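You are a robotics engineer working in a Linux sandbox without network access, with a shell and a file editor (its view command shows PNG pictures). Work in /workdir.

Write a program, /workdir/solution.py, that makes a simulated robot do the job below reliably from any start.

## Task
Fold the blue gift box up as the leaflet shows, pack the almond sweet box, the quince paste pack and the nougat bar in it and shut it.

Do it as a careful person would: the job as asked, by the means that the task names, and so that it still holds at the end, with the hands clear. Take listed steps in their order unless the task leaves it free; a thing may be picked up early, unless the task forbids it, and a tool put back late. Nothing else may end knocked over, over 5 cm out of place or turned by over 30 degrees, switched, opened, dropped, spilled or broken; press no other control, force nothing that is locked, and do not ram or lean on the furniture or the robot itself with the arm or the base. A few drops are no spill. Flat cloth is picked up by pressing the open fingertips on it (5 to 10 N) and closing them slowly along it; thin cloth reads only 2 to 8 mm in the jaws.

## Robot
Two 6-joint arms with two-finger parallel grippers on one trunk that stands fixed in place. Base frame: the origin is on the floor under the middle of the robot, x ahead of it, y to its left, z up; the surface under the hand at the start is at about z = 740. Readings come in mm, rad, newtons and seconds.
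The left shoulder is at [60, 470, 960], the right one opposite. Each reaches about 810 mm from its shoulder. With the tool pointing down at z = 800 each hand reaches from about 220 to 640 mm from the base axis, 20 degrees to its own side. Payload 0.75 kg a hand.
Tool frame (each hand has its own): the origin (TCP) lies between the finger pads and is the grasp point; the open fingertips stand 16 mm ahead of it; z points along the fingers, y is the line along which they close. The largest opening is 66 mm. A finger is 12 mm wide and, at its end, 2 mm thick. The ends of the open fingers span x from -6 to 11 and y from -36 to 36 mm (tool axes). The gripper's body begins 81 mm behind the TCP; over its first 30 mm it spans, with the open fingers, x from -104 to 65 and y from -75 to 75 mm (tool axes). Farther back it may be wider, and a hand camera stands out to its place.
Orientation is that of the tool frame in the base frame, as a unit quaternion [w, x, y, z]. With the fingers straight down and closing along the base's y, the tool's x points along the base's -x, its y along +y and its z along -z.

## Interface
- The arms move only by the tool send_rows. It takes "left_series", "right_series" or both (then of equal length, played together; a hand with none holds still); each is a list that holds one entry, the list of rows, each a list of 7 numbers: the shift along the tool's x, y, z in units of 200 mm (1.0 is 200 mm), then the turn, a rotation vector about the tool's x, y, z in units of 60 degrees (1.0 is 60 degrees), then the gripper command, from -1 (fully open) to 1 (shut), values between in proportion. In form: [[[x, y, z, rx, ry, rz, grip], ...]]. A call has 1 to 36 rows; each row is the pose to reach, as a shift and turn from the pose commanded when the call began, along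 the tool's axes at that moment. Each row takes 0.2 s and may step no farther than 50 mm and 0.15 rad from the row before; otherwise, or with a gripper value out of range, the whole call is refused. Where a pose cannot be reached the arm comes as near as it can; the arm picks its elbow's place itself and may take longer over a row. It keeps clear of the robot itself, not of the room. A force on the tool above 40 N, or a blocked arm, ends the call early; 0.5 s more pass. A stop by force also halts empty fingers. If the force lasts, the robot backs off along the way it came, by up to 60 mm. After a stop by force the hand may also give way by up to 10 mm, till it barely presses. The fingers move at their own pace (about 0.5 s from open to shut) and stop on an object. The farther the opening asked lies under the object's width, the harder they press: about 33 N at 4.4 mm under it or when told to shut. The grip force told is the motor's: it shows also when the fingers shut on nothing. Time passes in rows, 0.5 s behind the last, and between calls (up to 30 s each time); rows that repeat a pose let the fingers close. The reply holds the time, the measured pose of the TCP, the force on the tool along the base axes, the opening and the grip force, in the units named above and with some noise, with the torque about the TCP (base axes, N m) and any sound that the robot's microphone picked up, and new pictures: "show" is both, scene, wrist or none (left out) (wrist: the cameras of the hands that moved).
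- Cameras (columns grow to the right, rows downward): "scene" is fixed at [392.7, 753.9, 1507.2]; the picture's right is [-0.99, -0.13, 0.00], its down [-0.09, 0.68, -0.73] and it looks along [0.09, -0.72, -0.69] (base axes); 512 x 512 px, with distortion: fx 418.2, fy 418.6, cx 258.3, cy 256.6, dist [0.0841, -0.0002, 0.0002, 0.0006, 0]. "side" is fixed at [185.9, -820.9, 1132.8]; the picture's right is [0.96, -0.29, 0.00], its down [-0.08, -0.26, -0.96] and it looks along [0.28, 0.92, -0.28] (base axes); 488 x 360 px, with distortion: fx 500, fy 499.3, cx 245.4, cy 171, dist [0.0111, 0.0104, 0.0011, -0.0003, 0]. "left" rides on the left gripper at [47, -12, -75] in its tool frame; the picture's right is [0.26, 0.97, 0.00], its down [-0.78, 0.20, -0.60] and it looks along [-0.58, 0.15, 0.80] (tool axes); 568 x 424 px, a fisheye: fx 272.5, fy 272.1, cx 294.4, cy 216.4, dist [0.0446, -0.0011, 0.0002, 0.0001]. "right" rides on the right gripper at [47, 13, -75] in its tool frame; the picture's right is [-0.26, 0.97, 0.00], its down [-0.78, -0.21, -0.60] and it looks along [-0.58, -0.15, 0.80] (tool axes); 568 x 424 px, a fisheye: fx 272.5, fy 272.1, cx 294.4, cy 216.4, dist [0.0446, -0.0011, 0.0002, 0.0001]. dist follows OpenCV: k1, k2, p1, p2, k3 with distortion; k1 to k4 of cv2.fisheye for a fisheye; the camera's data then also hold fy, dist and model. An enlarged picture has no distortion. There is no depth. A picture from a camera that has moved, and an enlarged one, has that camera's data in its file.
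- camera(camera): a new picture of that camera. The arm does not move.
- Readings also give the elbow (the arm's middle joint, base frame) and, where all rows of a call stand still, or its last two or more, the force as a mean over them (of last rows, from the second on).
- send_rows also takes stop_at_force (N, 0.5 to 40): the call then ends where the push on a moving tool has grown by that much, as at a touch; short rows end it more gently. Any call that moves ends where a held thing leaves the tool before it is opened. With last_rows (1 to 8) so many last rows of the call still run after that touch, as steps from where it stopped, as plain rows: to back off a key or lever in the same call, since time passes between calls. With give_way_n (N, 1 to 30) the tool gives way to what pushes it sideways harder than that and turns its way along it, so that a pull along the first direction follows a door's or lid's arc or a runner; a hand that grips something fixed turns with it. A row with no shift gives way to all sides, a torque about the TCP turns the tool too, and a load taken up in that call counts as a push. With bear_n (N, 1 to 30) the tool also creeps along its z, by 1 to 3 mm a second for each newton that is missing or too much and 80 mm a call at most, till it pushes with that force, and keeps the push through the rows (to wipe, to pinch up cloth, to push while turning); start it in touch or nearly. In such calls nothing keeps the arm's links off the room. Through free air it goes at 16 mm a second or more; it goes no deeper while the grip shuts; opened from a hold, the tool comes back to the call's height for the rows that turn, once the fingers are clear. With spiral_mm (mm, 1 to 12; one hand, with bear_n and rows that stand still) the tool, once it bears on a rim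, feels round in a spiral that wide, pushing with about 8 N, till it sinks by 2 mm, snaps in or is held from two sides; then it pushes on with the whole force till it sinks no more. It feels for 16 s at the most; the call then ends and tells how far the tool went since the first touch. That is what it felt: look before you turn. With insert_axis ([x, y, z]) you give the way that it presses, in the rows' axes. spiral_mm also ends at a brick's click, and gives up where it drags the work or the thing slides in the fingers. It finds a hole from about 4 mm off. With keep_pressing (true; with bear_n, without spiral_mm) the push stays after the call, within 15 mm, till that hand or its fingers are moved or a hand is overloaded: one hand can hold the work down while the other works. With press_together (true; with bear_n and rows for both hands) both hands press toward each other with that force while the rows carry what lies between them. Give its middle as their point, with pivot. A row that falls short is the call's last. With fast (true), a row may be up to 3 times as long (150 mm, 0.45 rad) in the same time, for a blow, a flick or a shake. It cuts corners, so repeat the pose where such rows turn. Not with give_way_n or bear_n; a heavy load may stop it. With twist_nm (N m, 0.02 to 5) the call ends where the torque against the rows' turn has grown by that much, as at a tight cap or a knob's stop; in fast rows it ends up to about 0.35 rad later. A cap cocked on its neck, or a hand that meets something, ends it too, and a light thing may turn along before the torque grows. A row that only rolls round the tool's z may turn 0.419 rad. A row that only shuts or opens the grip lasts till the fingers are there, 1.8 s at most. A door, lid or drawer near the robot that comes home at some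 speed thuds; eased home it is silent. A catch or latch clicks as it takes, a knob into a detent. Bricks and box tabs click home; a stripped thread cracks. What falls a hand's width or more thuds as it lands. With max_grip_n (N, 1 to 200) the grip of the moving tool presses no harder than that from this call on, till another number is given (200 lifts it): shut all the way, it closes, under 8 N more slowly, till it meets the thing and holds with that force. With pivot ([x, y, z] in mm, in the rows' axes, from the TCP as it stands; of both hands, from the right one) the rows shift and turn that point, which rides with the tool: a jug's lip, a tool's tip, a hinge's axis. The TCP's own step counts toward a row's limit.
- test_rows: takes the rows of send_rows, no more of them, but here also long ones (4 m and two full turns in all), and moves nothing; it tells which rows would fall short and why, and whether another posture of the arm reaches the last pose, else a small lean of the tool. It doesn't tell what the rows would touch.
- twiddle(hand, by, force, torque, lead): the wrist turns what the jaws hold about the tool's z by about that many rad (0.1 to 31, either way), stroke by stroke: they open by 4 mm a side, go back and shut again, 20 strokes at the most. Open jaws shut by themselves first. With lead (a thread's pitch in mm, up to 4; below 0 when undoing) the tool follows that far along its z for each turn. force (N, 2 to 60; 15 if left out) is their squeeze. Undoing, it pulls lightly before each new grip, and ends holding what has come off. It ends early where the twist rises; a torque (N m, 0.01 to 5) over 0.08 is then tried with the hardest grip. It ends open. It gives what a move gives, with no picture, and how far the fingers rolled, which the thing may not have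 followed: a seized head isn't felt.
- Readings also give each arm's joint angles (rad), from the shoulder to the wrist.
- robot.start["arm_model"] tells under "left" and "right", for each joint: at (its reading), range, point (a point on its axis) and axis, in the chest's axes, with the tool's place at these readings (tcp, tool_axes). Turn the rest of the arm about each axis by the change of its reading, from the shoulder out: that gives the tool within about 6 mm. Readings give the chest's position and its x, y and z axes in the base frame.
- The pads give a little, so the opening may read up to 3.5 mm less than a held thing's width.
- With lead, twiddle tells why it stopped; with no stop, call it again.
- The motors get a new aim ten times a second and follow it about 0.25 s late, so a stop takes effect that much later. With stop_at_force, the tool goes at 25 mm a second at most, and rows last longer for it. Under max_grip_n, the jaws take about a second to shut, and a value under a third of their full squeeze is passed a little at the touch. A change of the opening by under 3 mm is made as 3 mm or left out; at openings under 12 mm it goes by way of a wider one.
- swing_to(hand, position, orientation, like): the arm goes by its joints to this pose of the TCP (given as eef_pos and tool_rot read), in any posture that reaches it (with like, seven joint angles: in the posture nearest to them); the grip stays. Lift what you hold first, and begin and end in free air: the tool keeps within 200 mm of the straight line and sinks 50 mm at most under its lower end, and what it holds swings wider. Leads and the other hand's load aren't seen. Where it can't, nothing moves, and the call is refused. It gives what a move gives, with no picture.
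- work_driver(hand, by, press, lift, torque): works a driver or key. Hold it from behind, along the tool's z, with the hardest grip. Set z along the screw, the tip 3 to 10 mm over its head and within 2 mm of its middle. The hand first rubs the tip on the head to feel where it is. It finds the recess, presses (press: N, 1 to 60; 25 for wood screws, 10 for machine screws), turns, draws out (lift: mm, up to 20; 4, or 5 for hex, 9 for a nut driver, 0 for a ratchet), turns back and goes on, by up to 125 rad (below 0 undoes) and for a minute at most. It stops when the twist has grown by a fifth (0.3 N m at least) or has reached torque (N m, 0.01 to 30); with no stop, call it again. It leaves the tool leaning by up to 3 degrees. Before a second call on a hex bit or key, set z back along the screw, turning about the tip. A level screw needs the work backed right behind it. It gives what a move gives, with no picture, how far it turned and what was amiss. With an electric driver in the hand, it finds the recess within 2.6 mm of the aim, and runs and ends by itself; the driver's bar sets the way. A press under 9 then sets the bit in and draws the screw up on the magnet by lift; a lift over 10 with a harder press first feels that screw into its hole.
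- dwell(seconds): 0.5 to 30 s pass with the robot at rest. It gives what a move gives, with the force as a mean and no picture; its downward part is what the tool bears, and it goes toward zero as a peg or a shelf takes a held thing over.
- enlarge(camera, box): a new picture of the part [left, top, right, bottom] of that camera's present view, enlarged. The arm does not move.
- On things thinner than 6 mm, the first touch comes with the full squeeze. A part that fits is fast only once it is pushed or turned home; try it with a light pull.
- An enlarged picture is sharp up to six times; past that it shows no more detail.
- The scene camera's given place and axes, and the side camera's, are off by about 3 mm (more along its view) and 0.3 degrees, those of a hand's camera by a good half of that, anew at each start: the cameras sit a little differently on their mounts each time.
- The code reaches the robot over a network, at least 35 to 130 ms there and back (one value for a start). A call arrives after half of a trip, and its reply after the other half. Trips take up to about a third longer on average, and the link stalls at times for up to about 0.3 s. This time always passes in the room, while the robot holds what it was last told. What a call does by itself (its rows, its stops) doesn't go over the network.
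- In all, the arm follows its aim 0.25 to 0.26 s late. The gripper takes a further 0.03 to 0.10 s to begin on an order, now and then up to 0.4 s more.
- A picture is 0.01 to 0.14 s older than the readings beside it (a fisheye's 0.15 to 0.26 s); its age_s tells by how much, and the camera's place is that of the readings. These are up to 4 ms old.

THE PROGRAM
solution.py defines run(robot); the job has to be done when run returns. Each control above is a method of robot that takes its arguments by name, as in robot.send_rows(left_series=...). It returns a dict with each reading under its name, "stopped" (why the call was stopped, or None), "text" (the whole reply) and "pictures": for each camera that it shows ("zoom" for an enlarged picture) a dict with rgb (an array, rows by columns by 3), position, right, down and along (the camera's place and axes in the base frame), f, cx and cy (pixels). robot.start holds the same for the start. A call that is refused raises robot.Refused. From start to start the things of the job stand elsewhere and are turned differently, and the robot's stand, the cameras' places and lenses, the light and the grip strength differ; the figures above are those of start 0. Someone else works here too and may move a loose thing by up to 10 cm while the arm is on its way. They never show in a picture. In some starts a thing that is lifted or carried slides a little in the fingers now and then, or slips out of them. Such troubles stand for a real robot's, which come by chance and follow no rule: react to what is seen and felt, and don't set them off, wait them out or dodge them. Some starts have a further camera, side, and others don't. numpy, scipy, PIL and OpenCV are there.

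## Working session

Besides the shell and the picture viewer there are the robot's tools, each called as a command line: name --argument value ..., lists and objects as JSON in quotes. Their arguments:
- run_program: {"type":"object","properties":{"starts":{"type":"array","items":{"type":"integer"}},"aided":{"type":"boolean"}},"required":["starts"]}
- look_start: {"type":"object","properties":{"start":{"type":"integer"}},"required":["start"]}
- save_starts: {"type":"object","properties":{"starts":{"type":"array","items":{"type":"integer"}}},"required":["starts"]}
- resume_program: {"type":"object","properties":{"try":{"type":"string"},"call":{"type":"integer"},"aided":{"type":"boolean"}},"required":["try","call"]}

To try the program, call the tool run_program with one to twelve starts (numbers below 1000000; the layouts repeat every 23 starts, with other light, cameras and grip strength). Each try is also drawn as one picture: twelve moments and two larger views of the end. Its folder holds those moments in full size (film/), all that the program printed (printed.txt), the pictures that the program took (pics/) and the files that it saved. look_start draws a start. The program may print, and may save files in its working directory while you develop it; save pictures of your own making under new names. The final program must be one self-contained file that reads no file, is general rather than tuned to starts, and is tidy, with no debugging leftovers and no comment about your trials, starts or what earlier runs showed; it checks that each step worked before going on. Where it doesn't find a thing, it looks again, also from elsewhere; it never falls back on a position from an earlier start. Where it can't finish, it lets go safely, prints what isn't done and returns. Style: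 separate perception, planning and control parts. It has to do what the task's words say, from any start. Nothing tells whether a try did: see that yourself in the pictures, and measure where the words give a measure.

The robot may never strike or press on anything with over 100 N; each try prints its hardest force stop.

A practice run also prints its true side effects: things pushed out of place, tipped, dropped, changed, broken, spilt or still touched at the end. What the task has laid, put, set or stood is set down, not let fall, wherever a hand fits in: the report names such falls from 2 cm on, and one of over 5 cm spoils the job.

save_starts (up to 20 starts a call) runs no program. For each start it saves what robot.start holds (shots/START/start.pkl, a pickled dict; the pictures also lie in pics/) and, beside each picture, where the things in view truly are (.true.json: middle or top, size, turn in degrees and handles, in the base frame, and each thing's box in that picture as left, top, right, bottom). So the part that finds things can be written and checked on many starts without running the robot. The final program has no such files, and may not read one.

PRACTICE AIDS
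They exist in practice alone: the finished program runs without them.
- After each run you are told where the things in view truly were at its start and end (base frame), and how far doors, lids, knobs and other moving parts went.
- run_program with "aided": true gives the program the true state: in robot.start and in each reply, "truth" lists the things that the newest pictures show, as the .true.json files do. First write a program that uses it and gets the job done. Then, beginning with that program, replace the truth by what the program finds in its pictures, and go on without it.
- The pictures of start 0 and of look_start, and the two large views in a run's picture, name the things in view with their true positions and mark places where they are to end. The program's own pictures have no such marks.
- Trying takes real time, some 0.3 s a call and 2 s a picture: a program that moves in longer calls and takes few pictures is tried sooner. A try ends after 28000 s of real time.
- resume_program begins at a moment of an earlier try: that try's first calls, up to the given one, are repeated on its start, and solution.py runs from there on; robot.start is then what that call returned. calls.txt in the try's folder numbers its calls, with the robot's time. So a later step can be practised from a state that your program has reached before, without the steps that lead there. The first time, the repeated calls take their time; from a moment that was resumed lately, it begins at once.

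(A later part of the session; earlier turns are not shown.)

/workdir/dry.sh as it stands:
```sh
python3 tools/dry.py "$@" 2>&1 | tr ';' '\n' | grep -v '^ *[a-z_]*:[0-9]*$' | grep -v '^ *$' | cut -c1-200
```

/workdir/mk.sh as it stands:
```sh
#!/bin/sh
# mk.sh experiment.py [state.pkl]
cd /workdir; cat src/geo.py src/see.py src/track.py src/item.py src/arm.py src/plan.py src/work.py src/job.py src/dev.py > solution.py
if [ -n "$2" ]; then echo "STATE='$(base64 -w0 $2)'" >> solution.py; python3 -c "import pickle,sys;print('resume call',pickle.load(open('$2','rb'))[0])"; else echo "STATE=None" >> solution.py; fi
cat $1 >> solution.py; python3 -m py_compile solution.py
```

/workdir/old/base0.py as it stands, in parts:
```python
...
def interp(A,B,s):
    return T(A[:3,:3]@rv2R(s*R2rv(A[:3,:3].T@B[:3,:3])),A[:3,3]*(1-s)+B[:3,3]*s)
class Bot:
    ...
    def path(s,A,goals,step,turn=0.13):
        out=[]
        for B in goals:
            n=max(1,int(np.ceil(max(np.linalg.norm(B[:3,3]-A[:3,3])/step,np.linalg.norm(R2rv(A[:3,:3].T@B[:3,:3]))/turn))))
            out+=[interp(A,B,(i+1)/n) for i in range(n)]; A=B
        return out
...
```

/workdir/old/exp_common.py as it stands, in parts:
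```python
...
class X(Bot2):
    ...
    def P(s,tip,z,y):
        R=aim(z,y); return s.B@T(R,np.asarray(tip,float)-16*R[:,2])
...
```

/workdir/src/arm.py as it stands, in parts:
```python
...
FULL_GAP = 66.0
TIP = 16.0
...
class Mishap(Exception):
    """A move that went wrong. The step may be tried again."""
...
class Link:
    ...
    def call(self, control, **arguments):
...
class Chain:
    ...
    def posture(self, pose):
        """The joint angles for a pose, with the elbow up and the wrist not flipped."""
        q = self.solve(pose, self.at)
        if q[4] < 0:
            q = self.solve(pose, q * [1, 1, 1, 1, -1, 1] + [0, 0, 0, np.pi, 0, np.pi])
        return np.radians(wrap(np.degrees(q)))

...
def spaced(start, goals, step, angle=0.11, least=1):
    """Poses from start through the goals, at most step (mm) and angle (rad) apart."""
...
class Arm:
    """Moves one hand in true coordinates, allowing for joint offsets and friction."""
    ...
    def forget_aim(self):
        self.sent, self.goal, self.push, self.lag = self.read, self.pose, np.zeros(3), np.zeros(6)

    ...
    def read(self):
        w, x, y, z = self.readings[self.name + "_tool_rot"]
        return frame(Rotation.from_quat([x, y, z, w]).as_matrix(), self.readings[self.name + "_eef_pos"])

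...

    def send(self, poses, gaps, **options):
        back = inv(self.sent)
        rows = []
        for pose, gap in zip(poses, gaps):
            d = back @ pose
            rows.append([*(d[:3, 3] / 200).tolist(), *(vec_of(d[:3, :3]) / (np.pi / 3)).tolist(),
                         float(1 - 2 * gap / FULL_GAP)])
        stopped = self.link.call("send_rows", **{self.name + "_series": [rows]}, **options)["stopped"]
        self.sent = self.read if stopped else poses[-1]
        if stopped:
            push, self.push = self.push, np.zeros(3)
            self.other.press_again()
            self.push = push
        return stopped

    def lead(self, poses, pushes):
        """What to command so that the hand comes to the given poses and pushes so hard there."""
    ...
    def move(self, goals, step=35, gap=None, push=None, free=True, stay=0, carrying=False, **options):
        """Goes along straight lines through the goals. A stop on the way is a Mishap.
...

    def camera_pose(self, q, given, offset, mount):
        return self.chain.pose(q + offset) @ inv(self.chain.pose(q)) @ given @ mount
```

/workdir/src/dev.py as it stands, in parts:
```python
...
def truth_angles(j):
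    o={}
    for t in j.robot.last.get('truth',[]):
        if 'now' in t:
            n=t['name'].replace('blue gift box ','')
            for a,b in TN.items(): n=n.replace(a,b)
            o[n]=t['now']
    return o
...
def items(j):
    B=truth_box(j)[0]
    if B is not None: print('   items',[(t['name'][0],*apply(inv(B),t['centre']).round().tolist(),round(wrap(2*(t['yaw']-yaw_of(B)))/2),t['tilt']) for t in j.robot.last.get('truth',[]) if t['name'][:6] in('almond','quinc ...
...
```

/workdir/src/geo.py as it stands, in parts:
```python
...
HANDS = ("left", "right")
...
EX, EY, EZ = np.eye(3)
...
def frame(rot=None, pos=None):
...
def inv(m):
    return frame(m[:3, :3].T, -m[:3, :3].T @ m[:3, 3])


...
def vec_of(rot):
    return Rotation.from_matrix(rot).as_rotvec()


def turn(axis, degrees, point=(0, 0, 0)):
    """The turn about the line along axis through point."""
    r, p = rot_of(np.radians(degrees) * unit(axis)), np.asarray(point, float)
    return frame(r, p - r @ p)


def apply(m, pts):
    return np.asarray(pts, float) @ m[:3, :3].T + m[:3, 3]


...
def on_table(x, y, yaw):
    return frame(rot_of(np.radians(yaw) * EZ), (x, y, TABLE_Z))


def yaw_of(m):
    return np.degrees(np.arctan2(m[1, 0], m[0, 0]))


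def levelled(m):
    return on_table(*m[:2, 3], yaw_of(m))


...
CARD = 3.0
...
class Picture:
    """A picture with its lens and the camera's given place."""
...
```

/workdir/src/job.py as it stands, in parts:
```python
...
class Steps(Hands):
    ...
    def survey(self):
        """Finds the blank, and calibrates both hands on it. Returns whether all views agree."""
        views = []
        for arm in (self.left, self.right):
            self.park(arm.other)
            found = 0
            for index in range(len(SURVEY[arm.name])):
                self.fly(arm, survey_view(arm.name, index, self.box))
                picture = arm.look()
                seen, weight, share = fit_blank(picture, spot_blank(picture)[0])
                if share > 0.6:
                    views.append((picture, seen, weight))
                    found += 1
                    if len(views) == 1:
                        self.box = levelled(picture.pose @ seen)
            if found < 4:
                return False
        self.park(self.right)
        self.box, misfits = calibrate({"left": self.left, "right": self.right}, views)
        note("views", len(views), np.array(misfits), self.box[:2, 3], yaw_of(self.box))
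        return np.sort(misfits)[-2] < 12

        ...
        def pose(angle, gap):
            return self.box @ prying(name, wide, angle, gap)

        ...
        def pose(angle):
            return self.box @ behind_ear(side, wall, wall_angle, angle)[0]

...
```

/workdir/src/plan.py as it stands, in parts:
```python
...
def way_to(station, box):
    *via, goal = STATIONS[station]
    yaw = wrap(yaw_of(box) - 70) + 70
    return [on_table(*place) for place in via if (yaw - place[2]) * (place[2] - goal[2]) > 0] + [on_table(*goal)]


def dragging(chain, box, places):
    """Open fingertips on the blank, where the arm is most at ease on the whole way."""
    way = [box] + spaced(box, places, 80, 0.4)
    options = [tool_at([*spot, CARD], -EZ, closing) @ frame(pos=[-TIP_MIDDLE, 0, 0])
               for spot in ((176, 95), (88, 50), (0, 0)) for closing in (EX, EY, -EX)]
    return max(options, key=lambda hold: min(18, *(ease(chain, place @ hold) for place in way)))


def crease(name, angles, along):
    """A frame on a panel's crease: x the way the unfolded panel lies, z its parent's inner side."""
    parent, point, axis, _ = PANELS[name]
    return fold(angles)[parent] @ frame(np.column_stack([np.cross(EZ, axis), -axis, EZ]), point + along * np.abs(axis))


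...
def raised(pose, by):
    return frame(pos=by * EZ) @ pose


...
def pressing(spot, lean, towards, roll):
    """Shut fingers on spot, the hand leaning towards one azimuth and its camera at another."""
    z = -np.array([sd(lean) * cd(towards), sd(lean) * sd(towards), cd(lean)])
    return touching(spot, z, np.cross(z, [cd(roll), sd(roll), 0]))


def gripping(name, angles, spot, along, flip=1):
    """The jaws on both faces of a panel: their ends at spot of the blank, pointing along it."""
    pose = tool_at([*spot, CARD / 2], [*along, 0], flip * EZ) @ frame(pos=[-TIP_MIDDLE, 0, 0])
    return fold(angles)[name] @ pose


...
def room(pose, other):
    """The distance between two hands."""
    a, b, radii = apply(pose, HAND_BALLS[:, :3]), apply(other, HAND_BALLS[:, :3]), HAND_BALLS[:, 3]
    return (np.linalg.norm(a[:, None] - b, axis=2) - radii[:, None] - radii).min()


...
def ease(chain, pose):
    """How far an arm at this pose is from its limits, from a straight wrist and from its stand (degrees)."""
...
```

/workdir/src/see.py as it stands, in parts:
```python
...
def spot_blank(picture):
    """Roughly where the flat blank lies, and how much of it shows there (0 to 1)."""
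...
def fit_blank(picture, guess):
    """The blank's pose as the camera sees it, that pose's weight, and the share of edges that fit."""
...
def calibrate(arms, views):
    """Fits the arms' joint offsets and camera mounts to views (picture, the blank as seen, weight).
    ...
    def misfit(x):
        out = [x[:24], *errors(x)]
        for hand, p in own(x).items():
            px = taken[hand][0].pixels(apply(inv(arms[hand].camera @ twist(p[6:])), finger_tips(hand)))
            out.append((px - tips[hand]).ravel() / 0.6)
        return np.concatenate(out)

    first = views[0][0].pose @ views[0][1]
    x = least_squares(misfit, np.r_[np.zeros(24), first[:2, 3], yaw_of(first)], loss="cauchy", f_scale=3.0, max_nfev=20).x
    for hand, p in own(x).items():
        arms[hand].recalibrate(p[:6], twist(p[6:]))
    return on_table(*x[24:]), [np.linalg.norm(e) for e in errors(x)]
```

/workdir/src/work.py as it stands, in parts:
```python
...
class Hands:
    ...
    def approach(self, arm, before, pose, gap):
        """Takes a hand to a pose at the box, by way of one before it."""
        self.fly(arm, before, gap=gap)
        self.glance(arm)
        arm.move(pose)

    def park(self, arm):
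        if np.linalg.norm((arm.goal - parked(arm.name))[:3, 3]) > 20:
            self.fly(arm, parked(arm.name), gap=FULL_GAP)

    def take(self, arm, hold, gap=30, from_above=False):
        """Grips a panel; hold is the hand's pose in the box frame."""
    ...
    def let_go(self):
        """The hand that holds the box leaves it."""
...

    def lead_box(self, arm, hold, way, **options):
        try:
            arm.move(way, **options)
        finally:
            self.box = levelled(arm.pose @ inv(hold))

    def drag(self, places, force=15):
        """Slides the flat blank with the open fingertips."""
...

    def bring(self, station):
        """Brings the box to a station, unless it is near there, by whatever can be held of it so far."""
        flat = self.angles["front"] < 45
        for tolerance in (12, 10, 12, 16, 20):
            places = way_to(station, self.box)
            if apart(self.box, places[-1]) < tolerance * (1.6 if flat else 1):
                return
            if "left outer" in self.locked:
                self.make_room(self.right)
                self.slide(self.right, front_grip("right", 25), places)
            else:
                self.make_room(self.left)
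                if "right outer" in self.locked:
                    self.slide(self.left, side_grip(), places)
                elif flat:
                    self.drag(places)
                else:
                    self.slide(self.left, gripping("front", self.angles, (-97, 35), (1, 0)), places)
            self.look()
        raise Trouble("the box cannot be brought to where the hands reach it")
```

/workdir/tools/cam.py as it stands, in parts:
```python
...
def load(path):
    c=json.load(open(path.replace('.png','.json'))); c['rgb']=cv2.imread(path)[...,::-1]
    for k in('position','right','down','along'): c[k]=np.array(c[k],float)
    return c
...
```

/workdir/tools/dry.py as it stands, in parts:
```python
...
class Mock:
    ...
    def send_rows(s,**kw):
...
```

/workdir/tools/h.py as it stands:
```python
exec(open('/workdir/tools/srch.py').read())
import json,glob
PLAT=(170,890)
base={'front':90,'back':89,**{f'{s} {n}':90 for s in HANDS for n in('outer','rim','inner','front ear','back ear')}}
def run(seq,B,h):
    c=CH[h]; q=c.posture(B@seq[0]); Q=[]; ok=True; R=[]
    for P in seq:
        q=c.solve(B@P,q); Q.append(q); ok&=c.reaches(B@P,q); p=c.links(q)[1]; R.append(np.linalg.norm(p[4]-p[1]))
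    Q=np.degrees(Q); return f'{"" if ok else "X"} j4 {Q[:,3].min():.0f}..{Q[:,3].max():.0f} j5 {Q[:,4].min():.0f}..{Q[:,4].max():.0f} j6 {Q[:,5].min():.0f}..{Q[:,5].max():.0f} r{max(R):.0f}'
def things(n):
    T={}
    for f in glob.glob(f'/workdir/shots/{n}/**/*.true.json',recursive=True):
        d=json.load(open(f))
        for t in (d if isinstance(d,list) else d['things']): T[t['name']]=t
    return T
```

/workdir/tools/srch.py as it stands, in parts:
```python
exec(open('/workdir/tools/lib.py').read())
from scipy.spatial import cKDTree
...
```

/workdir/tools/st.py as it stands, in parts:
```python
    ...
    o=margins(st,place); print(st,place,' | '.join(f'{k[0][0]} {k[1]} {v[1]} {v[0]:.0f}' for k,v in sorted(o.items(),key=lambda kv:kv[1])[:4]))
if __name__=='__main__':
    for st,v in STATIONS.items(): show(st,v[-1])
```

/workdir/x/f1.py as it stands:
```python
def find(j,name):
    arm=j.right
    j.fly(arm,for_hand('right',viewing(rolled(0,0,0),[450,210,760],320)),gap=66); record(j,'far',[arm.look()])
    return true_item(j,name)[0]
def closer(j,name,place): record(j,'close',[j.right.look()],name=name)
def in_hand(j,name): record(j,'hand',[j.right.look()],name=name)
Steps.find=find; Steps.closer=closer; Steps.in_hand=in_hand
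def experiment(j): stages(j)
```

View /workdir/view/m.png

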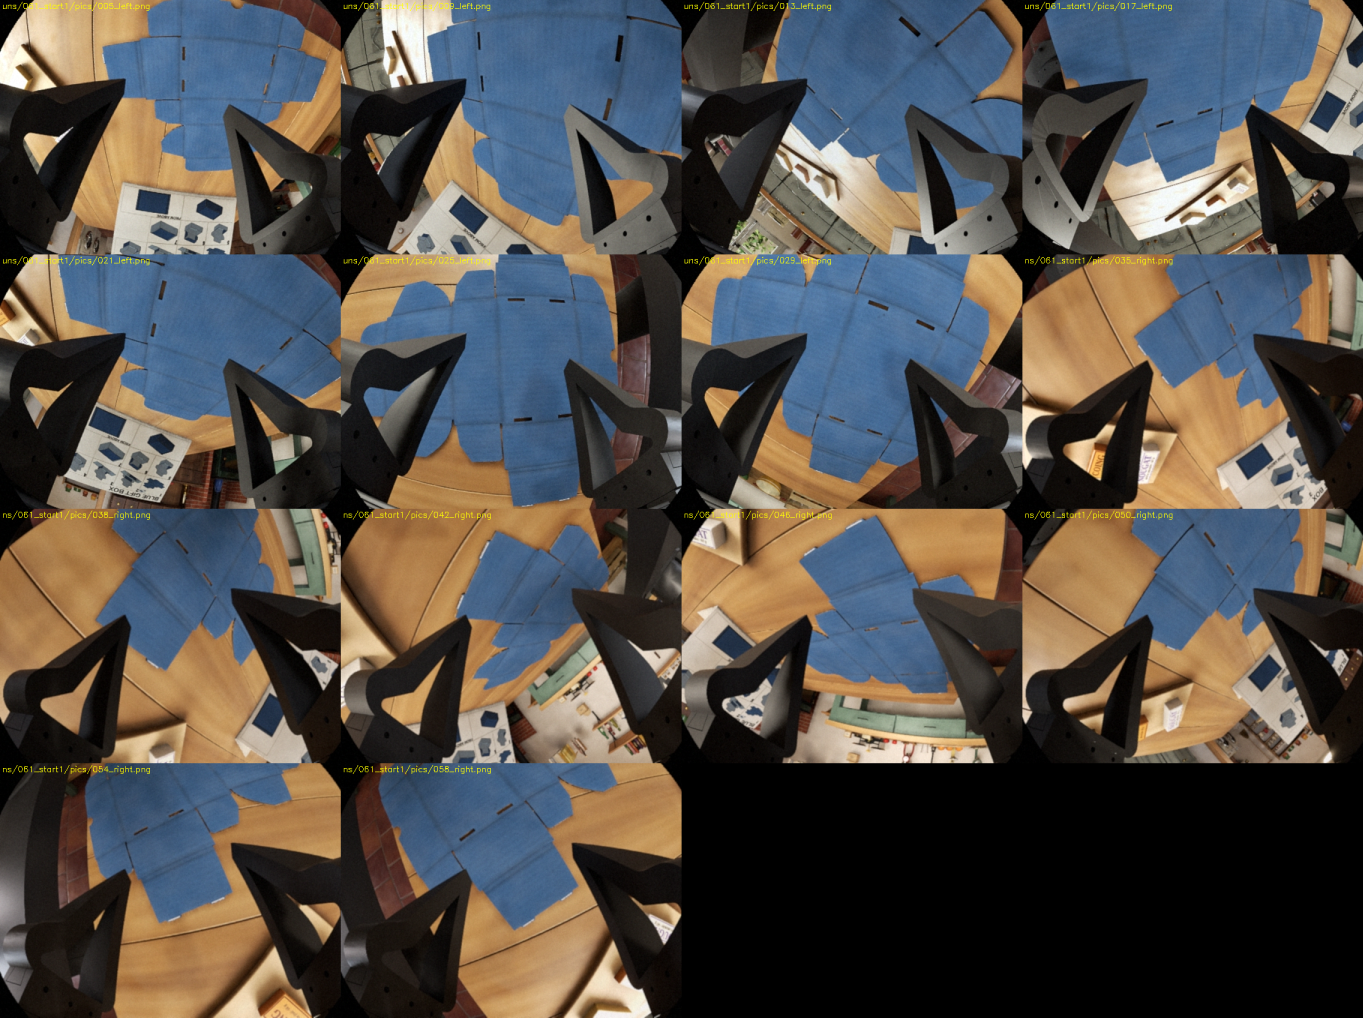

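```bash
cd /workdir && cat > tools/replay_cal.py <<'EOF'
import sys,glob,json,time
exec(open('/workdir/tools/lib.py').read())
def loadpic(f):
    c=json.load(open(f.replace('.png','.json'))); c['rgb']=cv2.imread(f)[...,::-1]; return Picture(c)
class L: pass
def fake(start):
    l=L(); l.readings=dict(pickle.load(open(f'/workdir/shots/{start%23}/start.pkl','rb'))); return {h:Arm(l,h) for h in HANDS}
def views_of(run):
    n=int(run.split('start')[1]); arms=fake(n); views=[]; c=f'/tmp/views_{run}.pkl'
    if os.path.exists(c): return arms,pickle.load(open(c,'rb'))
    for h in HANDS:
      for f in sorted(glob.glob(f'/workdir/runs/{run}/pics/*_{h}.png'))[1:8]:
        p=loadpic(f); p.hand=h; a=arms[h]; p.tool=p.pose@inv(a.camera); p.gap=66; p.given=p.pose; p.q=a.chain.posture(p.tool)
        B,sc=spot_blank(p); seen,w,sh=fit_blank(p,B)
        if sh>0.6: views.append((p,seen,w))
        else: print('  bad',f[-14:],B[:2,3],yaw_of(B),sc,sh)
    pickle.dump(views,open(c,'wb')); return arms,views
def truth(n):
    for f in glob.glob(f'/workdir/shots/{n%23}/**/*.true.json',recursive=True):
        d=json.load(open(f))
        for t in (d if isinstance(d,list) else d['things']):
            if t['name']=='blue gift box': return np.r_[t['centre'][:2],t['yaw']+90]
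if __name__=='__main__':
  for run in sys.argv[1:]:
    arms,views=views_of(run); t=time.time()
    box,res=calibrate(arms,views); print(run,np.r_[box[:2,3],yaw_of(box)]-truth(int(run.split('start')[1])),np.array(res),'%.0fs'%(time.time()-t))
    for a in arms.values(): print('   ',a.name,np.degrees(a.offset),a.mount[:3,3],np.degrees(vec_of(a.mount[:3,:3])))
EOF
python3 tools/replay_cal.py 061_start1 061_start2 061_start6 061_start8 061_start14 061_start20
```

```text
  bad s/013_left.png [320. 175.] 33.0 0.41671852956381417 0.21710526315789475
061_start1 [-12.3   5.6   0. ] [10.7  4.9  6.9  9.8  6.9  6.5  2.4  3.2  5.4  1.6  2.3  1.6  1.6] 3s
    left [ 1.8 -2.   3.  -2.8 -2.7 -3.1] [ 0.7  2.7 -0.6] [ 0.  -0.  -0.1]
    right [ 1.2 -0.6  0.5 -0.5  0.3  3.8] [-2.4 -0.4  2.2] [-0.2  0.3  0.4]
061_start2 [-1.3 -2.1  0.1] [3.5 1.9 2.  1.5 2.7 1.6 1.7 1.4 1.7 1.2 1.6 1.4 1.  1.1] 3s
    left [-0.3 -0.2  0.1  1.4 -0.2 -3.7] [-0.2  1.1 -0.9] [-0.1  0.3  0. ]
    right [-0.8 -0.   0.2 -0.1  1.9 -1.2] [ 0.5 -1.  -3.6] [-0.1  0.  -0. ]
  bad /041_right.png [430. 190.] 21.0 0.5403792007183573 0.4307692307692308
  bad /045_right.png [430. 335.] -78.0 0.5318983383441711 0.22695035460992907
  bad /049_right.png [420. 340.] -78.0 0.46847296045028985 0.2422907488986784
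061_start6 [ 7.2 -5.1 -1.1] [3.8 3.3 1.1 1.4 1.5 1.7 1.7 4.  2.5 4.9 2.2] 2s
    left [ 0.7 -0.2  0.1 -0.2 -2.5  3.3] [-0.  -0.5  0.8] [-0.2  0.1  0. ]
    right [-2.6 -0.9  1.1  4.   2.1 -2.3] [ 0.4 -0.5 -0.3] [-0.  -0.1  0. ]
061_start8 [-2.2  7.3 -0.6] [8.  5.4 8.8 4.5 5.  6.5 4.4 1.4 1.5 3.2 2.  2.6 2.5 2.1] 2s
    left [-0.1 -0.9  1.7  0.2 -2.5 -2.2] [ 0.5  1.1 -2. ] [-0.  0. -0.]
    right [ 0.1  0.7 -1.3  0.6  0.9 -0.1] [1.2 0.4 2.3] [-0.1  0.  -0. ]
  bad /041_right.png [385.  15.] 117.0 0.47489053279496 0.16602316602316602
061_start14 [-0.1 -1.  -0.5] [3.2 1.2 1.8 2.5 1.3 1.8 2.2 2.7 2.3 2.3 1.8 2.7 1.5] 1s
    left [-0.4  0.2 -0.4  1.   0.5  2.1] [ 1.   0.3 -1. ] [-0.1  0.1 -0.1]
    right [ 1.  -0.1  0.1 -3.   0.2 -0.3] [ 0.4 -1.9  0.5] [0.  0.  0.1]
  bad /042_right.png [430.  20.] 81.0 0.5436786978756885 0.4166666666666667
061_start20 [ 7.2  0.5 -0.6] [4.  3.1 2.3 3.1 2.8 3.8 0.9 3.1 4.1 3.6 1.3 5.  3.9] 3s
    left [-1.  -0.2 -0.   2.2 -1.3 -4.2] [ 1.1  2.  -0.8] [-0.2 -0.  -0.1]
    right [-2.2 -0.1 -0.6  2.8  3.1  4.3] [ 0.4  1.7 -0.9] [ 0.2 -0.3 -0.2]
```

```bash
cd /workdir && cat > /tmp/c1.py <<'EOF'
exec(open('/workdir/tools/replay_cal.py').read().split("if __name__")[0])
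import scipy.optimize as so
_ls=so.least_squares
def least_squares(f,x0,**k):
    r=_ls(f,x0,max_nfev=60); print('    lin',r.nfev,r.status,round(r.cost,1), 'tips',r.fun[-8:])
    r2=_ls(f,r.x,loss='cauchy',f_scale=3.,max_nfev=100); print('    cau',r2.nfev,r2.status,round(r2.cost,1),'tips',r2.fun[-8:],'prior',np.abs(r2.x[:24]).max().round(1))
    r3=_ls(f,x0,**k); print('    old',r3.nfev,r3.status,round(r3.cost,1))
    return r2
for run in sys.argv[1:]:
    arms,views=views_of(run); t=time.time()
    box,res=calibrate(arms,views); print(run,np.r_[box[:2,3],yaw_of(box)]-truth(int(run.split('start')[1])),np.array(res),'%.0fs'%(time.time()-t))
    for a in arms.values(): print('   ',a.name,np.degrees(a.offset),a.mount[:3,3],np.degrees(vec_of(a.mount[:3,:3])))
EOF
python3 /tmp/c1.py 061_start1 061_start2 061_start6 061_start8 061_start14 061_start20
```

```text
    lin 6 2 67.0 tips [-2.6  0.3  2.4  2.1 -0.  -0.5 -2.   0.6]
    cau 6 2 56.1 tips [-3.7  0.2  2.2  2.2 -0.2 -0.4 -1.8  0.5] prior 2.8
    old 20 0 154.3
061_start1 [ 3.6  2.3 -0.7] [3.8 1.9 2.  1.  1.5 2.3 2.3 1.9 3.9 1.8 2.6 3.1 2.1] 4s
    left [ 1.   0.1  0.1 -2.9 -1.8 -4.3] [ 0.5  2.5 -0.4] [0.2 0.1 0. ]
    right [-0.  -0.2 -0.1 -0.5  0.4  3.4] [-2.5 -0.4  3.4] [-0.1  0.2  0.3]
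    lin 8 3 38.4 tips [-2.3 -0.7  0.3  1.7 -0.3  0.3  0.1 -0.3]
    cau 7 3 32.8 tips [-2.9 -0.6  0.1  1.8 -0.   0.3 -0.1 -0.2] prior 3.0
    old 19 2 32.8
061_start2 [-1.3 -2.1  0.1] [3.5 1.9 2.  1.5 2.7 1.6 1.7 1.4 1.7 1.2 1.6 1.4 1.  1.1] 4s
    left [-0.3 -0.2  0.1  1.4 -0.2 -3.7] [-0.2  1.1 -0.9] [-0.1  0.3  0. ]
    right [-0.8 -0.   0.2 -0.1  1.9 -1.2] [ 0.5 -1.  -3.6] [-0.1  0.  -0. ]
    lin 5 2 59.1 tips [-1.2 -1.7  0.9 -0.5  0.8 -1.5 -0.4  0.3]
    cau 5 2 48.3 tips [-1.1 -1.7  0.7 -0.5  0.5 -1.3 -0.1  0.3] prior 2.6
    old 20 2 48.3
061_start6 [ 7.2 -5.1 -1.1] [3.8 3.3 1.1 1.4 1.5 1.7 1.7 4.  2.5 4.9 2.2] 3s
    left [ 0.7 -0.2  0.1 -0.2 -2.5  3.3] [-0.  -0.5  0.8] [-0.2  0.1  0. ]
    right [-2.6 -0.9  1.1  4.   2.1 -2.3] [ 0.4 -0.5 -0.3] [-0.  -0.1  0. ]
    lin 5 2 74.0 tips [-2.8 -0.9  2.5  1.6  1.7  0.7 -1.8  0.9]
    cau 4 2 59.2 tips [-3.2 -0.9  2.6  1.6  1.6  0.6 -1.8  0.7] prior 1.5
    old 20 0 119.1
061_start8 [ 4.5  0.3 -0.9] [4.2 1.9 2.2 3.8 1.4 2.  2.9 1.7 1.5 3.9 3.8 1.8 4.4 2.1] 3s
    left [ 0.2 -0.1  0.1  0.1 -2.  -2. ] [-0.3  0.8 -0.7] [ 0.1  0.  -0.1]
    right [-0.7  0.2 -0.4  0.6  0.8 -0.6] [1.1 0.6 1.8] [-0.  0. -0.]
    lin 5 2 42.3 tips [-2.3 -0.   0.   1.6 -0.2 -1.3 -0.9  0.2]
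    cau 5 2 37.8 tips [-3.  -0.1 -0.1  1.6 -0.1 -1.3 -0.8  0.2] prior 1.6
    old 15 2 37.8
061_start14 [-0.1 -1.  -0.5] [3.2 1.2 1.8 2.5 1.3 1.8 2.2 2.7 2.3 2.3 1.8 2.7 1.5] 3s
    left [-0.4  0.2 -0.4  1.   0.5  2.1] [ 1.   0.3 -1. ] [-0.1  0.1 -0.1]
    right [ 1.  -0.1  0.1 -3.   0.2 -0.3] [ 0.4 -1.9  0.5] [0.  0.  0.1]
    lin 5 2 74.8 tips [-0.4 -0.1  1.2  1.   0.7  0.7 -1.7  1.6]
    cau 5 2 62.9 tips [-0.2 -0.1  1.2  1.   0.6  0.6 -1.5  1.5] prior 2.2
    old 20 0 71.0
061_start20 [ 4.1 -3.5 -1. ] [3.6 2.3 2.1 2.8 2.1 3.4 0.8 3.1 3.  3.7 1.7 4.5 3.7] 3s
    left [-0.4 -0.1 -0.3  2.2 -1.3 -4. ] [ 1.1  1.9 -0.6] [-0.2 -0.  -0.1]
    right [-2.2 -0.7  0.4  2.9  3.   4.6] [ 0.2  1.7 -1.4] [ 0.1 -0.2 -0.1]
```

```bash
cd /workdir && python3 - <<'EOF'
import re
def sub(f,a,b):
    s=open(f).read(); assert s.count(a)==1,(f,a,s.count(a)); open(f,'w').write(s.replace(a,b))
sub('src/see.py','''    x = least_squares(misfit, np.r_[np.zeros(24), first[:2, 3], yaw_of(first)], loss="cauchy", f_scale=3.0, max_nfev=20).x
''','''    x = np.r_[np.zeros(24), first[:2, 3], yaw_of(first)]
    for loss in ("linear", "cauchy"):
        x = least_squares(misfit, x, loss=loss, f_scale=3.0, max_nfev=30).x
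''')
sub('src/job.py','np.sort(misfits)[-2] < 12','np.sort(misfits)[-2] < 7')
s=open('src/plan.py').read()
a=s.index('def dragging('); b=s.index('def crease(')
s=s[:a]+s[b:]
s=s.replace('''def gripping(name''','''# Where the fingertips stand on the flat blank to slide it.
DRAG_SPOTS = {"left": (112, 76, CARD), "right": (-46, -72, CARD)}


def dragging(chain, spot):
    """Shut fingers on a spot of the table, leaning towards their shoulder the more the farther it is."""
    x, y, _ = chain.points[0] - spot
    azimuth = np.degrees(np.arctan2(y, x))
    return pressing(spot, np.interp(np.hypot(x, y), [480, 700], [12, 42]), azimuth, azimuth)


def place_from(spots):
    """The blank's place when the DRAG_SPOTS are at these points."""
    own = np.array(list(DRAG_SPOTS.values()), float)
    (x0, y0, _), (x1, y1, _) = own[0] - own[1], spots[0] - spots[1]
    turned = turn(EZ, np.degrees(np.arctan2(y1, x1) - np.arctan2(y0, x0)))
    return levelled(frame(pos=np.mean(spots, 0) - apply(turned, own.mean(0))) @ turned)


def gripping(name''')
open('src/plan.py','w').write(s)
sub('src/arm.py','''    def send(self, poses, gaps, **options):
        back = inv(self.sent)
        rows = []
        for pose, gap in zip(poses, gaps):
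            d = back @ pose
            rows.append([*(d[:3, 3] / 200).tolist(), *(vec_of(d[:3, :3]) / (np.pi / 3)).tolist(),
                         float(1 - 2 * gap / FULL_GAP)])
        stopped = self.link.call("send_rows", **{self.name + "_series": [rows]}, **options)["stopped"]
''','''    def series(self, poses, gaps):
        """This hand's argument of send_rows."""
        steps = [inv(self.sent) @ pose for pose in poses]
        return {self.name + "_series": [[[*(d[:3, 3] / 200).tolist(), *(vec_of(d[:3, :3]) / (np.pi / 3)).tolist(),
                                          float(1 - 2 * gap / FULL_GAP)] for d, gap in zip(steps, gaps)]]}

    def send(self, poses, gaps, **options):
        stopped = self.link.call("send_rows", **self.series(poses, gaps), **options)["stopped"]
''')
sub('src/arm.py','''    def camera_pose(self, q, given, offset, mount):
        return self.chain.pose(q + offset) @ inv(self.chain.pose(q)) @ given @ mount
''','''    def camera_pose(self, q, given, offset, mount):
        return self.chain.pose(q + offset) @ inv(self.chain.pose(q)) @ given @ mount


def move_together(ways, pushes):
    """Moves the arms in step. Both map each arm to a list; the poses lie close together."""
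    link, count = next(iter(ways)).link, len(next(iter(ways.values())))
    for part in (slice(first, first + 30) for first in range(0, count, 30)):
        series = {}
        for arm, way in ways.items():
            led, arm.lag = arm.lead(way[part], pushes[arm][part])
            series.update(arm.series(led, [arm.asked_gap] * len(led)))
            arm.sent, arm.goal, arm.push = led[-1], way[part][-1], pushes[arm][part][-1]
        stopped = link.call("send_rows", **series)["stopped"]
        if stopped:
            for arm in ways:
                arm.forget_aim()
            raise Mishap(stopped)
''')
s=open('src/work.py').read()
a=s.index('    def lead_box('); b=s.index('    def bring(')
s=s[:a]+'''    def drag(self, places, force=10):
        """Slides the flat blank under the fingertips of both hands."""
        way, ways, pushes = [self.box] + spaced(self.box, places, 12, 0.08), {}, {}
        for arm in (self.left, self.right):
            spots = np.array([apply(place, DRAG_SPOTS[arm.name]) for place in way])
            start, *ways[arm] = (dragging(arm.chain, spot) for spot in spots)
            pushes[arm] = [force * (0.55 * step / max(np.linalg.norm(step), 2) - EZ) for step in np.diff(spots, axis=0)]
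            self.approach(arm, raised(start, 60), raised(start, 6), 0)
            arm.move([start] * 2, push=[-2 * EZ, -force * EZ], step=3)
            self.holder = self.left
        self.holder = None
        try:
            move_together(ways, pushes)
        finally:
            self.box = place_from([apply(arm.pose, TIP * EZ) for arm in ways])
        move_together({arm: [raised(arm.goal, up) for up in (0, 0, 5, 12, 30)] for arm in ways},
                      {arm: [-left * EZ for left in (force, 3, 0, 0, 0)] for arm in ways})
        self.park(self.right)

    def slide(self, arm, hold, places):
        """Grips a wall from above, and leads the box over the table."""
        self.take(arm, hold, gap=34, from_above=True)
        try:
            arm.move([place @ hold for place in spaced(self.box, places, 25, 0.1)], stay=1, carrying=True)
        finally:
            self.box = levelled(arm.pose @ inv(hold))
        self.holder = arm
        self.let_go()

'''+s[b:]
open('src/work.py','w').write(s)
EOF
cat > /tmp/d1.py <<'EOF'
exec(open('/workdir/tools/h.py').read())
def chk(B,places,tag):
    way=[B]+spaced(B,places,25,0.15); P={h:[dragging(CH[h],apply(b,DRAG_SPOTS[h])) for b in way] for h in HANDS}
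    e={h:min(min(ease(CH[h],p),ease(CH[h],raised(p,60))) for p in P[h]) for h in HANDS}
    r=min(room(a,b) for a,b in zip(P['left'],P['right']))
    print(tag,np.r_[B[:2,3],yaw_of(B)].round(),'L',round(e['left']),run(P['left'],np.eye(4),'left'),'R',round(e['right']),run(P['right'],np.eye(4),'right'),'room',round(r))
for n in range(23):
    t=things(n)['blue gift box']; B=on_table(*t['centre'][:2],t['yaw']+90); chk(B,way_to('flaps',B),n)
B=on_table(345,265,0); chk(B,way_to('ends',B),'ends')
EOF
python3 /tmp/d1.py
```

```text
0 [377. 130.   0.] L 12  j4 -0..-0 j5 26..33 j6 -0..-0 r455 R 6  j4 -0..-0 j5 21..26 j6 -0..-0 r569 room 70
1 [344. 244.  10.] L 10  j4 -0..-0 j5 24..26 j6 -0..-0 r381 R 6  j4 -0..-0 j5 21..23 j6 -0..-0 r569 room 103
2 [387. 148. -36.] L 12  j4 -0..-0 j5 26..34 j6 -0..-0 r487 R 6  j4 -0..-0 j5 21..23 j6 -0..-0 r569 room 78
3 [328. 274.  20.] L 4  j4 -0..-0 j5 18..26 j6 -0..-0 r381 R 6  j4 -0..-0 j5 22..23 j6 -0..-0 r570 room 109
4 [343. 133. -37.] L 12  j4 -0..-0 j5 26..34 j6 -0..-0 r475 R -2  j4 -0..-0 j5 21..25 j6 -0..-0 r569 room 73
5 [415. 146.  13.] L 12  j4 -0..-0 j5 26..34 j6 -0..-0 r454 R 6  j4 -0..-0 j5 21..24 j6 -0..-0 r569 room 82
6 [430. 238.  13.] L 12  j4 -0..-0 j5 26..34 j6 -0..-0 r444 R 3  j4 -0..-0 j5 23..26 j6 -0..-0 r579 room 109
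7 [398. 234.  11.] L 12  j4 -0..-0 j5 26..31 j6 -0..-0 r419 R 6  j4 -0..-0 j5 21..23 j6 -0..-0 r569 room 108
8 [290. 206.  19.] L 3  j4 -0..-0 j5 17..26 j6 -0..-0 r381 R 1  j4 -0..-0 j5 21..24 j6 -0..-0 r569 room 84
9 [333.  51.  24.] L 12  j4 -0..-0 j5 26..31 j6 -0..-0 r423 R 6  j4 -0..-0 j5 22..32 j6 -0..-0 r569 room 50
10 [304. 183.  23.] L 5  j4 -0..-0 j5 19..26 j6 -0..-0 r381 R 6  j4 -0..-0 j5 22..24 j6 -0..-0 r569 room 80
11 [317. 205. -15.] L 12  j4 -0..-0 j5 26..29 j6 -0..-0 r407 R -7  j4 -0..-0 j5 21..23 j6 -0..-0 r569 room 99
12 [402. 135.  19.] L 12  j4 -0..-0 j5 26..34 j6 -0..-0 r444 R 6  j4 -0..-0 j5 21..24 j6 -0..-0 r569 room 79
13 [296.  82. -15.] L 12  j4 -0..-0 j5 26..34 j6 -0..-0 r454 R -14  j4 -0..-0 j5 22..31 j6 -0..-0 r569 room 63
14 [313.  25.  -7.] L 12  j4 -0..-0 j5 26..33 j6 -0..-0 r471 R 1  j4 -0..-0 j5 22..33 j6 -0..-0 r569 room 35
15 [306. 134. -10.] L 12  j4 -0..-0 j5 26..32 j6 -0..-0 r428 R -8  j4 -0..-0 j5 21..27 j6 -0..-0 r569 room 74
16 [373. 126.  31.] L 12  j4 -0..-0 j5 26..27 j6 -0..-0 r395 R 6  j4 -0..-0 j5 21..25 j6 -0..-0 r569 room 81
17 [379. 237.  10.] L 12  j4 -0..-0 j5 26..28 j6 -0..-0 r402 R 6  j4 -0..-0 j5 21..23 j6 -0..-0 r569 room 106
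18 [346. 144.   3.] L 12  j4 -0..-0 j5 26..32 j6 -0..-0 r427 R 6  j4 -0..-0 j5 22..26 j6 -0..-0 r569 room 71
19 [354. 156.   7.] L 12  j4 -0..-0 j5 26..31 j6 -0..-0 r419 R 6  j4 -0..-0 j5 21..25 j6 -0..-0 r569 room 75
20 [385.  37.  64.] L 11  j4 -0..-0 j5 25..27 j6 -0..-0 r391 R 6  j4 -0..-0 j5 21..27 j6 -0..-0 r569 room 45
21 [316. 220. -32.] L 12  j4 -0..-0 j5 26..32 j6 -0..-0 r425 R -15  j4 -0..-0 j5 21..23 j6 -0..-0 r569 room 92
22 [345. 209.  37.] L 4  j4 -0..-0 j5 18..26 j6 -0..-0 r381 R 6  j4 -0..-0 j5 21..23 j6 -0..-0 r569 room 99
ends [345. 265.   0.] L -1  j4 -0..-0 j5 13..26 j6 -0..-0 r381 R 5  j4 -0..-0 j5 21..24 j6 -0..-0 r572 room 63
```

```bash
cd /workdir && python3 - <<'EOF'
def sub(f,a,b):
    s=open(f).read(); assert s.count(a)==1,(f,a,s.count(a)); open(f,'w').write(s.replace(a,b))
s=open('src/plan.py').read()
a=s.index('# Where the fingertips stand on the flat'); b=s.index('def gripping(name')
s=s[:a]+'''def dragging(chain, spot):
    """Shut fingers on a spot of the table, leaning towards their shoulder the more the farther it is."""
    x, y, _ = chain.points[0] - spot
    azimuth = np.degrees(np.arctan2(y, x))
    return pressing(spot, np.interp(np.hypot(x, y), [330, 480, 700], [0, 8, 40]), azimuth, azimuth)


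def drag_spots(chains, way):
    """Where the left and the right fingertips stand on the flat blank to slide it along a way."""
    def merit(spots):
        poses = [[dragging(chain, spot) for chain, spot in zip(chains, apply(place, spots))]
                 for place in way[::4] + way[-1:]]
        return min(min(*map(ease, chains, pair), room(*pair) / 4) for pair in poses)

    return max((np.array([(112 + u, 74, CARD), (-46 + u, -73, CARD)]) for u in (0, 30, 60)), key=merit)


def place_from(spots, points):
    """The blank's place when two spots of it are at these points."""
    (x0, y0, _), (x1, y1, _) = spots[0] - spots[1], points[0] - points[1]
    turned = turn(EZ, np.degrees(np.arctan2(y1, x1) - np.arctan2(y0, x0)))
    return levelled(frame(pos=np.mean(points, 0) - apply(turned, spots.mean(0))) @ turned)


'''+s[b:]
open('src/plan.py','w').write(s)
sub('src/work.py','''        for arm in (self.left, self.right):
            spots = np.array([apply(place, DRAG_SPOTS[arm.name]) for place in way])
            start, *ways[arm] = (dragging(arm.chain, spot) for spot in spots)
            pushes[arm] = [force * (0.55 * step / max(np.linalg.norm(step), 2) - EZ) for step in np.diff(spots, axis=0)]
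''','''        spots = drag_spots((self.left.chain, self.right.chain), way)
        for arm, spot in zip((self.left, self.right), spots):
            track = np.array([apply(place, spot) for place in way])
            start, *ways[arm] = (dragging(arm.chain, point) for point in track)
            pushes[arm] = [force * (0.55 * step / max(np.linalg.norm(step), 2) - EZ) for step in np.diff(track, axis=0)]
''')
sub('src/work.py','place_from([apply','place_from(spots, [apply')
EOF
cat > /tmp/d1.py <<'EOF'
exec(open('/workdir/tools/h.py').read())
def chk(B,places,tag):
    way=[B]+spaced(B,places,12,0.08); S=dict(zip(HANDS,drag_spots([CH[h] for h in HANDS],way))); P={h:[dragging(CH[h],apply(b,S[h])) for b in way] for h in HANDS}
    e={h:min(min(ease(CH[h],p),ease(CH[h],raised(p,60))) for p in P[h]) for h in HANDS}
    r=min(room(a,b) for a,b in zip(P['left'],P['right']))
    print(tag,S['left'][0],'L',round(e['left']),run(P['left'],np.eye(4),'left')[11:],'R',round(e['right']),run(P['right'],np.eye(4),'right')[11:],'room',round(r))
for n in range(23):
    t=things(n)['blue gift box']; B=on_table(*t['centre'][:2],t['yaw']+90); chk(B,way_to('flaps',B),n)
B=on_table(345,265,0); chk(B,way_to('ends',B),'ends')
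EOF
python3 /tmp/d1.py; sh mk.sh x/f1.py; BOARD=-60 sh dry.sh | grep -n -i -E "drag|error|Trace|hand" | head -20
```

```text
0 112.0 L 23 j5 37..40 j6 -0..-0 r470 R 5 j5 25..31 j6 -0..-0 r574 room 64
1 112.0 L 22 j5 36..37 j6 -0..-0 r406 R 5 j5 25..26 j6 -0..-0 r574 room 100
2 112.0 L 19 j5 33..40 j6 -0..-0 r499 R 5 j5 25..28 j6 -0..-0 r574 room 79
3 112.0 L 20 j5 34..37 j6 -0..-0 r406 R 5 j5 26..27 j6 -0..-0 r575 room 106
4 112.0 L 21 j5 35..40 j6 -0..-0 r487 R -1 j5 25..30 j6 -0..-0 r574 room 72
5 112.0 L 23 j5 37..40 j6 -0..-0 r468 R 5 j5 25..29 j6 -0..-0 r574 room 74
6 112.0 L 23 j5 37..40 j6 -0..-0 r458 R -90  j5 26..30 j6 -0..-0 r583 room 105
7 112.0 L 23 j5 37..39 j6 -0..-0 r437 R 5 j5 25..26 j6 -0..-0 r574 room 103
8 112.0 L 19 j5 33..37 j6 -0..-0 r406 R 2 j5 25..28 j6 -0..-0 r574 room 76
9 112.0 L 23 j5 37..39 j6 -0..-0 r441 R 5 5 25..38 j6 -0..-0 r574 room 36
10 112.0 L 20 j5 34..37 j6 -0..-0 r406 R 5 j5 25..30 j6 -0..-0 r574 room 69
11 112.0 L 23 j5 37..38 j6 -0..-0 r427 R -7 j5 25..27 j6 -0..-0 r574 room 99
12 112.0 L 23 j5 37..40 j6 -0..-0 r458 R 5 j5 25..30 j6 -0..-0 r574 room 69
13 112.0 L 23 j5 37..40 j6 -0..-0 r468 R -13 j5 25..37 j6 -0..-0 r574 room 61
14 112.0 L 22 j5 36..40 j6 -0..-0 r485 R 3 5 25..40 j6 -0..-0 r574 room 28
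15 112.0 L 23 j5 37..39 j6 -0..-0 r444 R -7 j5 25..33 j6 -0..-0 r574 room 71
16 112.0 L 23 j5 37..37 j6 -0..-0 r418 R 5 j5 25..31 j6 -0..-0 r574 room 70
17 112.0 L 23 j5 37..38 j6 -0..-0 r423 R 5 j5 25..26 j6 -0..-0 r574 room 102
18 112.0 L 23 j5 37..39 j6 -0..-0 r444 R 5 j5 25..31 j6 -0..-0 r574 room 64
19 112.0 L 23 j5 37..39 j6 -0..-0 r437 R 5 j5 25..30 j6 -0..-0 r574 room 68
20 112.0 L 22 j5 36..37 j6 -0..-0 r415 R 5 j5 25..33 j6 -0..-0 r574 room 29
21 112.0 L 23 j5 37..39 j6 -0..-0 r442 R -15 j5 25..26 j6 -0..-0 r574 room 92
22 112.0 L 19 j5 33..37 j6 -0..-0 r406 R 5 j5 25..27 j6 -0..-0 r574 room 90
ends 112.0 L 16 j5 30..37 j6 -0..-0 r406 R 4 j5 25..28 j6 -0..-0 r577 room 44
6:   DRY ['move_together:9', 'drag:13'] left rail/other hous 18 | left wrist/other hous 4 | left rail/other f+ 14 | left rail/other f- 19 | left rail/other rail 22
```

```bash
cd /workdir && cat tools/dry.py
```

```text
"""kinematic dry run of solution.py (dev only): reach, limits, table/platform/hand clearance"""
import pickle,sys,os,base64,inspect
exec(open('/workdir/tools/srch.py').read())
from scipy.spatial import cKDTree
ns={'__name__':'sol'}; exec(compile(open('/workdir/solution.py').read(),'solution.py','exec'),ns)
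class Mock:
    class Refused(Exception): pass
    def __init__(s):
        s.start=dict(ST); s.t=0; s.n=0
        if ns.get('STATE'):
            _,st,arms,start,rd=pickle.loads(base64.b64decode(ns['STATE'])); s.start.update(rd); s.start.update({k:v for k,v in start.items() if k!='pictures'}); s.off={h:arms[h]['offset'] for h in HANDS}
        else: s.off={h:np.zeros(6) for h in HANDS}
        s.ch={h:Chain(s.start['arm_model'][h],np.array(s.start['chest position'])) for h in HANDS}
        s.q={h:np.array(s.start[h+'_joint angles'])[[0,1,3,4,5,6]] for h in HANDS}; s.cmd={h:s.ch[h].pose(s.q[h]) for h in HANDS}; s.gap={h:66 for h in HANDS}
        s.start.pop('truth',None); s.key=None; s.board=float(os.environ.get('BOARD',10))
    def out(s):
        o={'time_s':s.t,'stopped':None,'text':'','pictures':ST['pictures']}
        for h in HANDS:
            P=s.ch[h].pose(s.q[h]); o[h+'_eef_pos']=P[:3,3]; o[h+'_tool_rot']=np.roll(Rotation.from_matrix(P[:3,:3]).as_quat(),1)
            o[h+'_joint angles']=np.insert(s.q[h],2,0); o[h+'_finger_gap']=s.gap[h]; o[h+'_wrist_force']=[0,0,0]; o[h+'_grasp_force']=0
        return o
    def body(s,h):
        P,pts,_=s.ch[h].links(s.q[h]+s.off[h]); G={k:apply(P,v[::3]) for k,v in parts(s.gap[h],h).items()}
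        G['fore']=np.array([pts[2]*a+pts[4]*(1-a) for a in np.linspace(0,1,15)]); return G
    def send_rows(s,**kw):
        s.n+=1; bad={}
        def flag(k,v):
            bad[k]=min(bad.get(k,1e9),v)
        for h in HANDS:
            if h+'_series' not in kw: continue
            rows=kw[h+'_series'][0]; assert len(rows)<=36; base=s.cmd[h]; o=s.body('left' if h=='right' else 'right'); tr={k:cKDTree(v) for k,v in o.items()}
            for r in rows:
                P=base@frame(rot_of(np.array(r[3:6])*np.pi/3),np.array(r[:3])*200); q=s.ch[h].solve(P,s.q[h]); s.gap[h]=max(2,(1-r[6])*33)
                if not s.ch[h].reaches(P,q): flag(h+' UNREACH q%s'%np.degrees(q).round(-1).astype(int),0)
                if np.abs(q-s.q[h]).max()>.45: flag(h+' jump J5=%d'%np.degrees(q[4]).round(-1),-np.degrees(np.abs(q-s.q[h]).max()))
                s.q[h]=q; s.cmd[h]=P; s.t+=.2
                for k,X in s.body(h).items():
                    rr=32 if k=='fore' else 0
                    if k[:2] not in('f+','f-') and X[:,2].min()-rr<752: flag(f'{h} {k}/table',X[:,2].min()-rr-740)
                    d=np.hypot(np.maximum(X[:,0]-PLAT[0],0),np.maximum(X[:,2]-PLAT[1],0)).min()-rr
                    if d<25: flag(f'{h} {k}/plat',d)
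                    j=ns['JOB']
                    if k[:2] not in('f+','f-'):
                        key=str(j.angles)
                        if s.key!=key: s.key,s.tree=key,cloud([j.angles]) if any(abs(a)>3 for a in j.angles.values()) else None
                        if s.tree is not None:
                            d,i=s.tree.query(apply(inv(j.box),X)); i=i[d.argmin()]; d=d.min()-rr
                            if d<10: flag(f'{h} {k}/{CLOUDN[i]}',d)
                    d=np.hypot(np.maximum(X[:,1]-s.board,0),np.maximum(X[:,2]-772,0)).min()
                    if d<8: flag(f'{h} {k}/board',d)
                    for k2,t in tr.items():
                        d=t.query(X)[0].min()-rr-(32 if k2=='fore' else 0)
                        if d<25: flag(f'{h} {k}/other {k2}',d)
        s.t+=.5
        if bad: print('   DRY',[f.function+':%d'%(f.lineno-f.frame.f_code.co_firstlineno) for f in inspect.stack(0) if f.function not in('send_rows','send','move','g','run','<module>','shift','travel','call','approach','fly')][:2],' | '.join(f'{k} {v:.0f}' for k,v in list(bad.items())[:5]))
        return s.out()
    def __getattr__(s,k): return lambda **kw: s.out()
os.makedirs('/tmp/dry',exist_ok=True); os.chdir('/tmp/dry')
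ns['STIFFNESS']=ns['STIFFNESS']*(1 if '-k' in sys.argv else 1e6)
ns['sync']=lambda j,**k:None
def _look(j):
    if j.holder is j.left: j.let_go()
    for g in list(ns['box_views'](j.left.chain,j.right.goal,j.box,j.angles))[:int(os.environ.get('VIEWS',2))]: j.fly(j.left,g,gap=66)
    j.seen=dict(j.angles)
ns['Hands'].look=_look; ns['Hands'].glance=lambda *a,**k:None; ns['record']=lambda *a,**k:None
def _survey(j): j.box=on_table(377,130,0); return True
ns['Steps'].survey=_survey
_pr=ns['Steps'].press_rim
def _press(j,s): _pr(j,s); j.link.clicks+=1
ns['Steps'].press_rim=_press
_take=ns['Arm'].jaws
if '-v' not in sys.argv: ns['say']=lambda j,arm,tag='',*a,**k:print(tag,end='; ')
if 'OFF' in os.environ:
    off=np.array(eval(os.environ['OFF']))
    for k,v in ns['STATIONS'].items(): v[-1]=tuple(np.array(v[-1])+off)
LOG=[]
if 'LOG' in os.environ:
    _mv=ns['Arm'].move
    def mv(self,goals,*a,**k):
        G=[goals] if isinstance(goals,np.ndarray) else list(goals); fs=[f.function for f in inspect.stack(0)][1:]; j=ns['JOB']
        if not {'_look','park','find','drag'}&set(fs):
            if 'fly' in fs: G=G[-1:]
            B=j.box
            if 'lead_box' in fs: G=G[-1:]; B=ns['levelled'](G[0]@inv(inspect.stack(0)[1].frame.f_locals['hold']))
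            name=[f for f in fs if f not in('move','fly','approach','through','settle','lift_off','take','release','lead_box','make_room','let_go')][0]
            st=min(ns['STATIONS'],key=lambda n:apart(B,on_table(*ns['STATIONS'][n][-1])))
            for g in G[::2]+G[-1:]:
                if np.linalg.norm((inv(B)@g)[:2,3])<(150 if name=='pack' else 900): LOG.append((st,self.name,name,inv(B)@g))
        return _mv(self,goals,*a,**k)
    ns['Arm'].move=mv
import atexit; atexit.register(lambda: LOG and pickle.dump(LOG,open('/tmp/log.pkl','wb')))
m=Mock(); ns['run'](m); print('\ntime',m.t)
```

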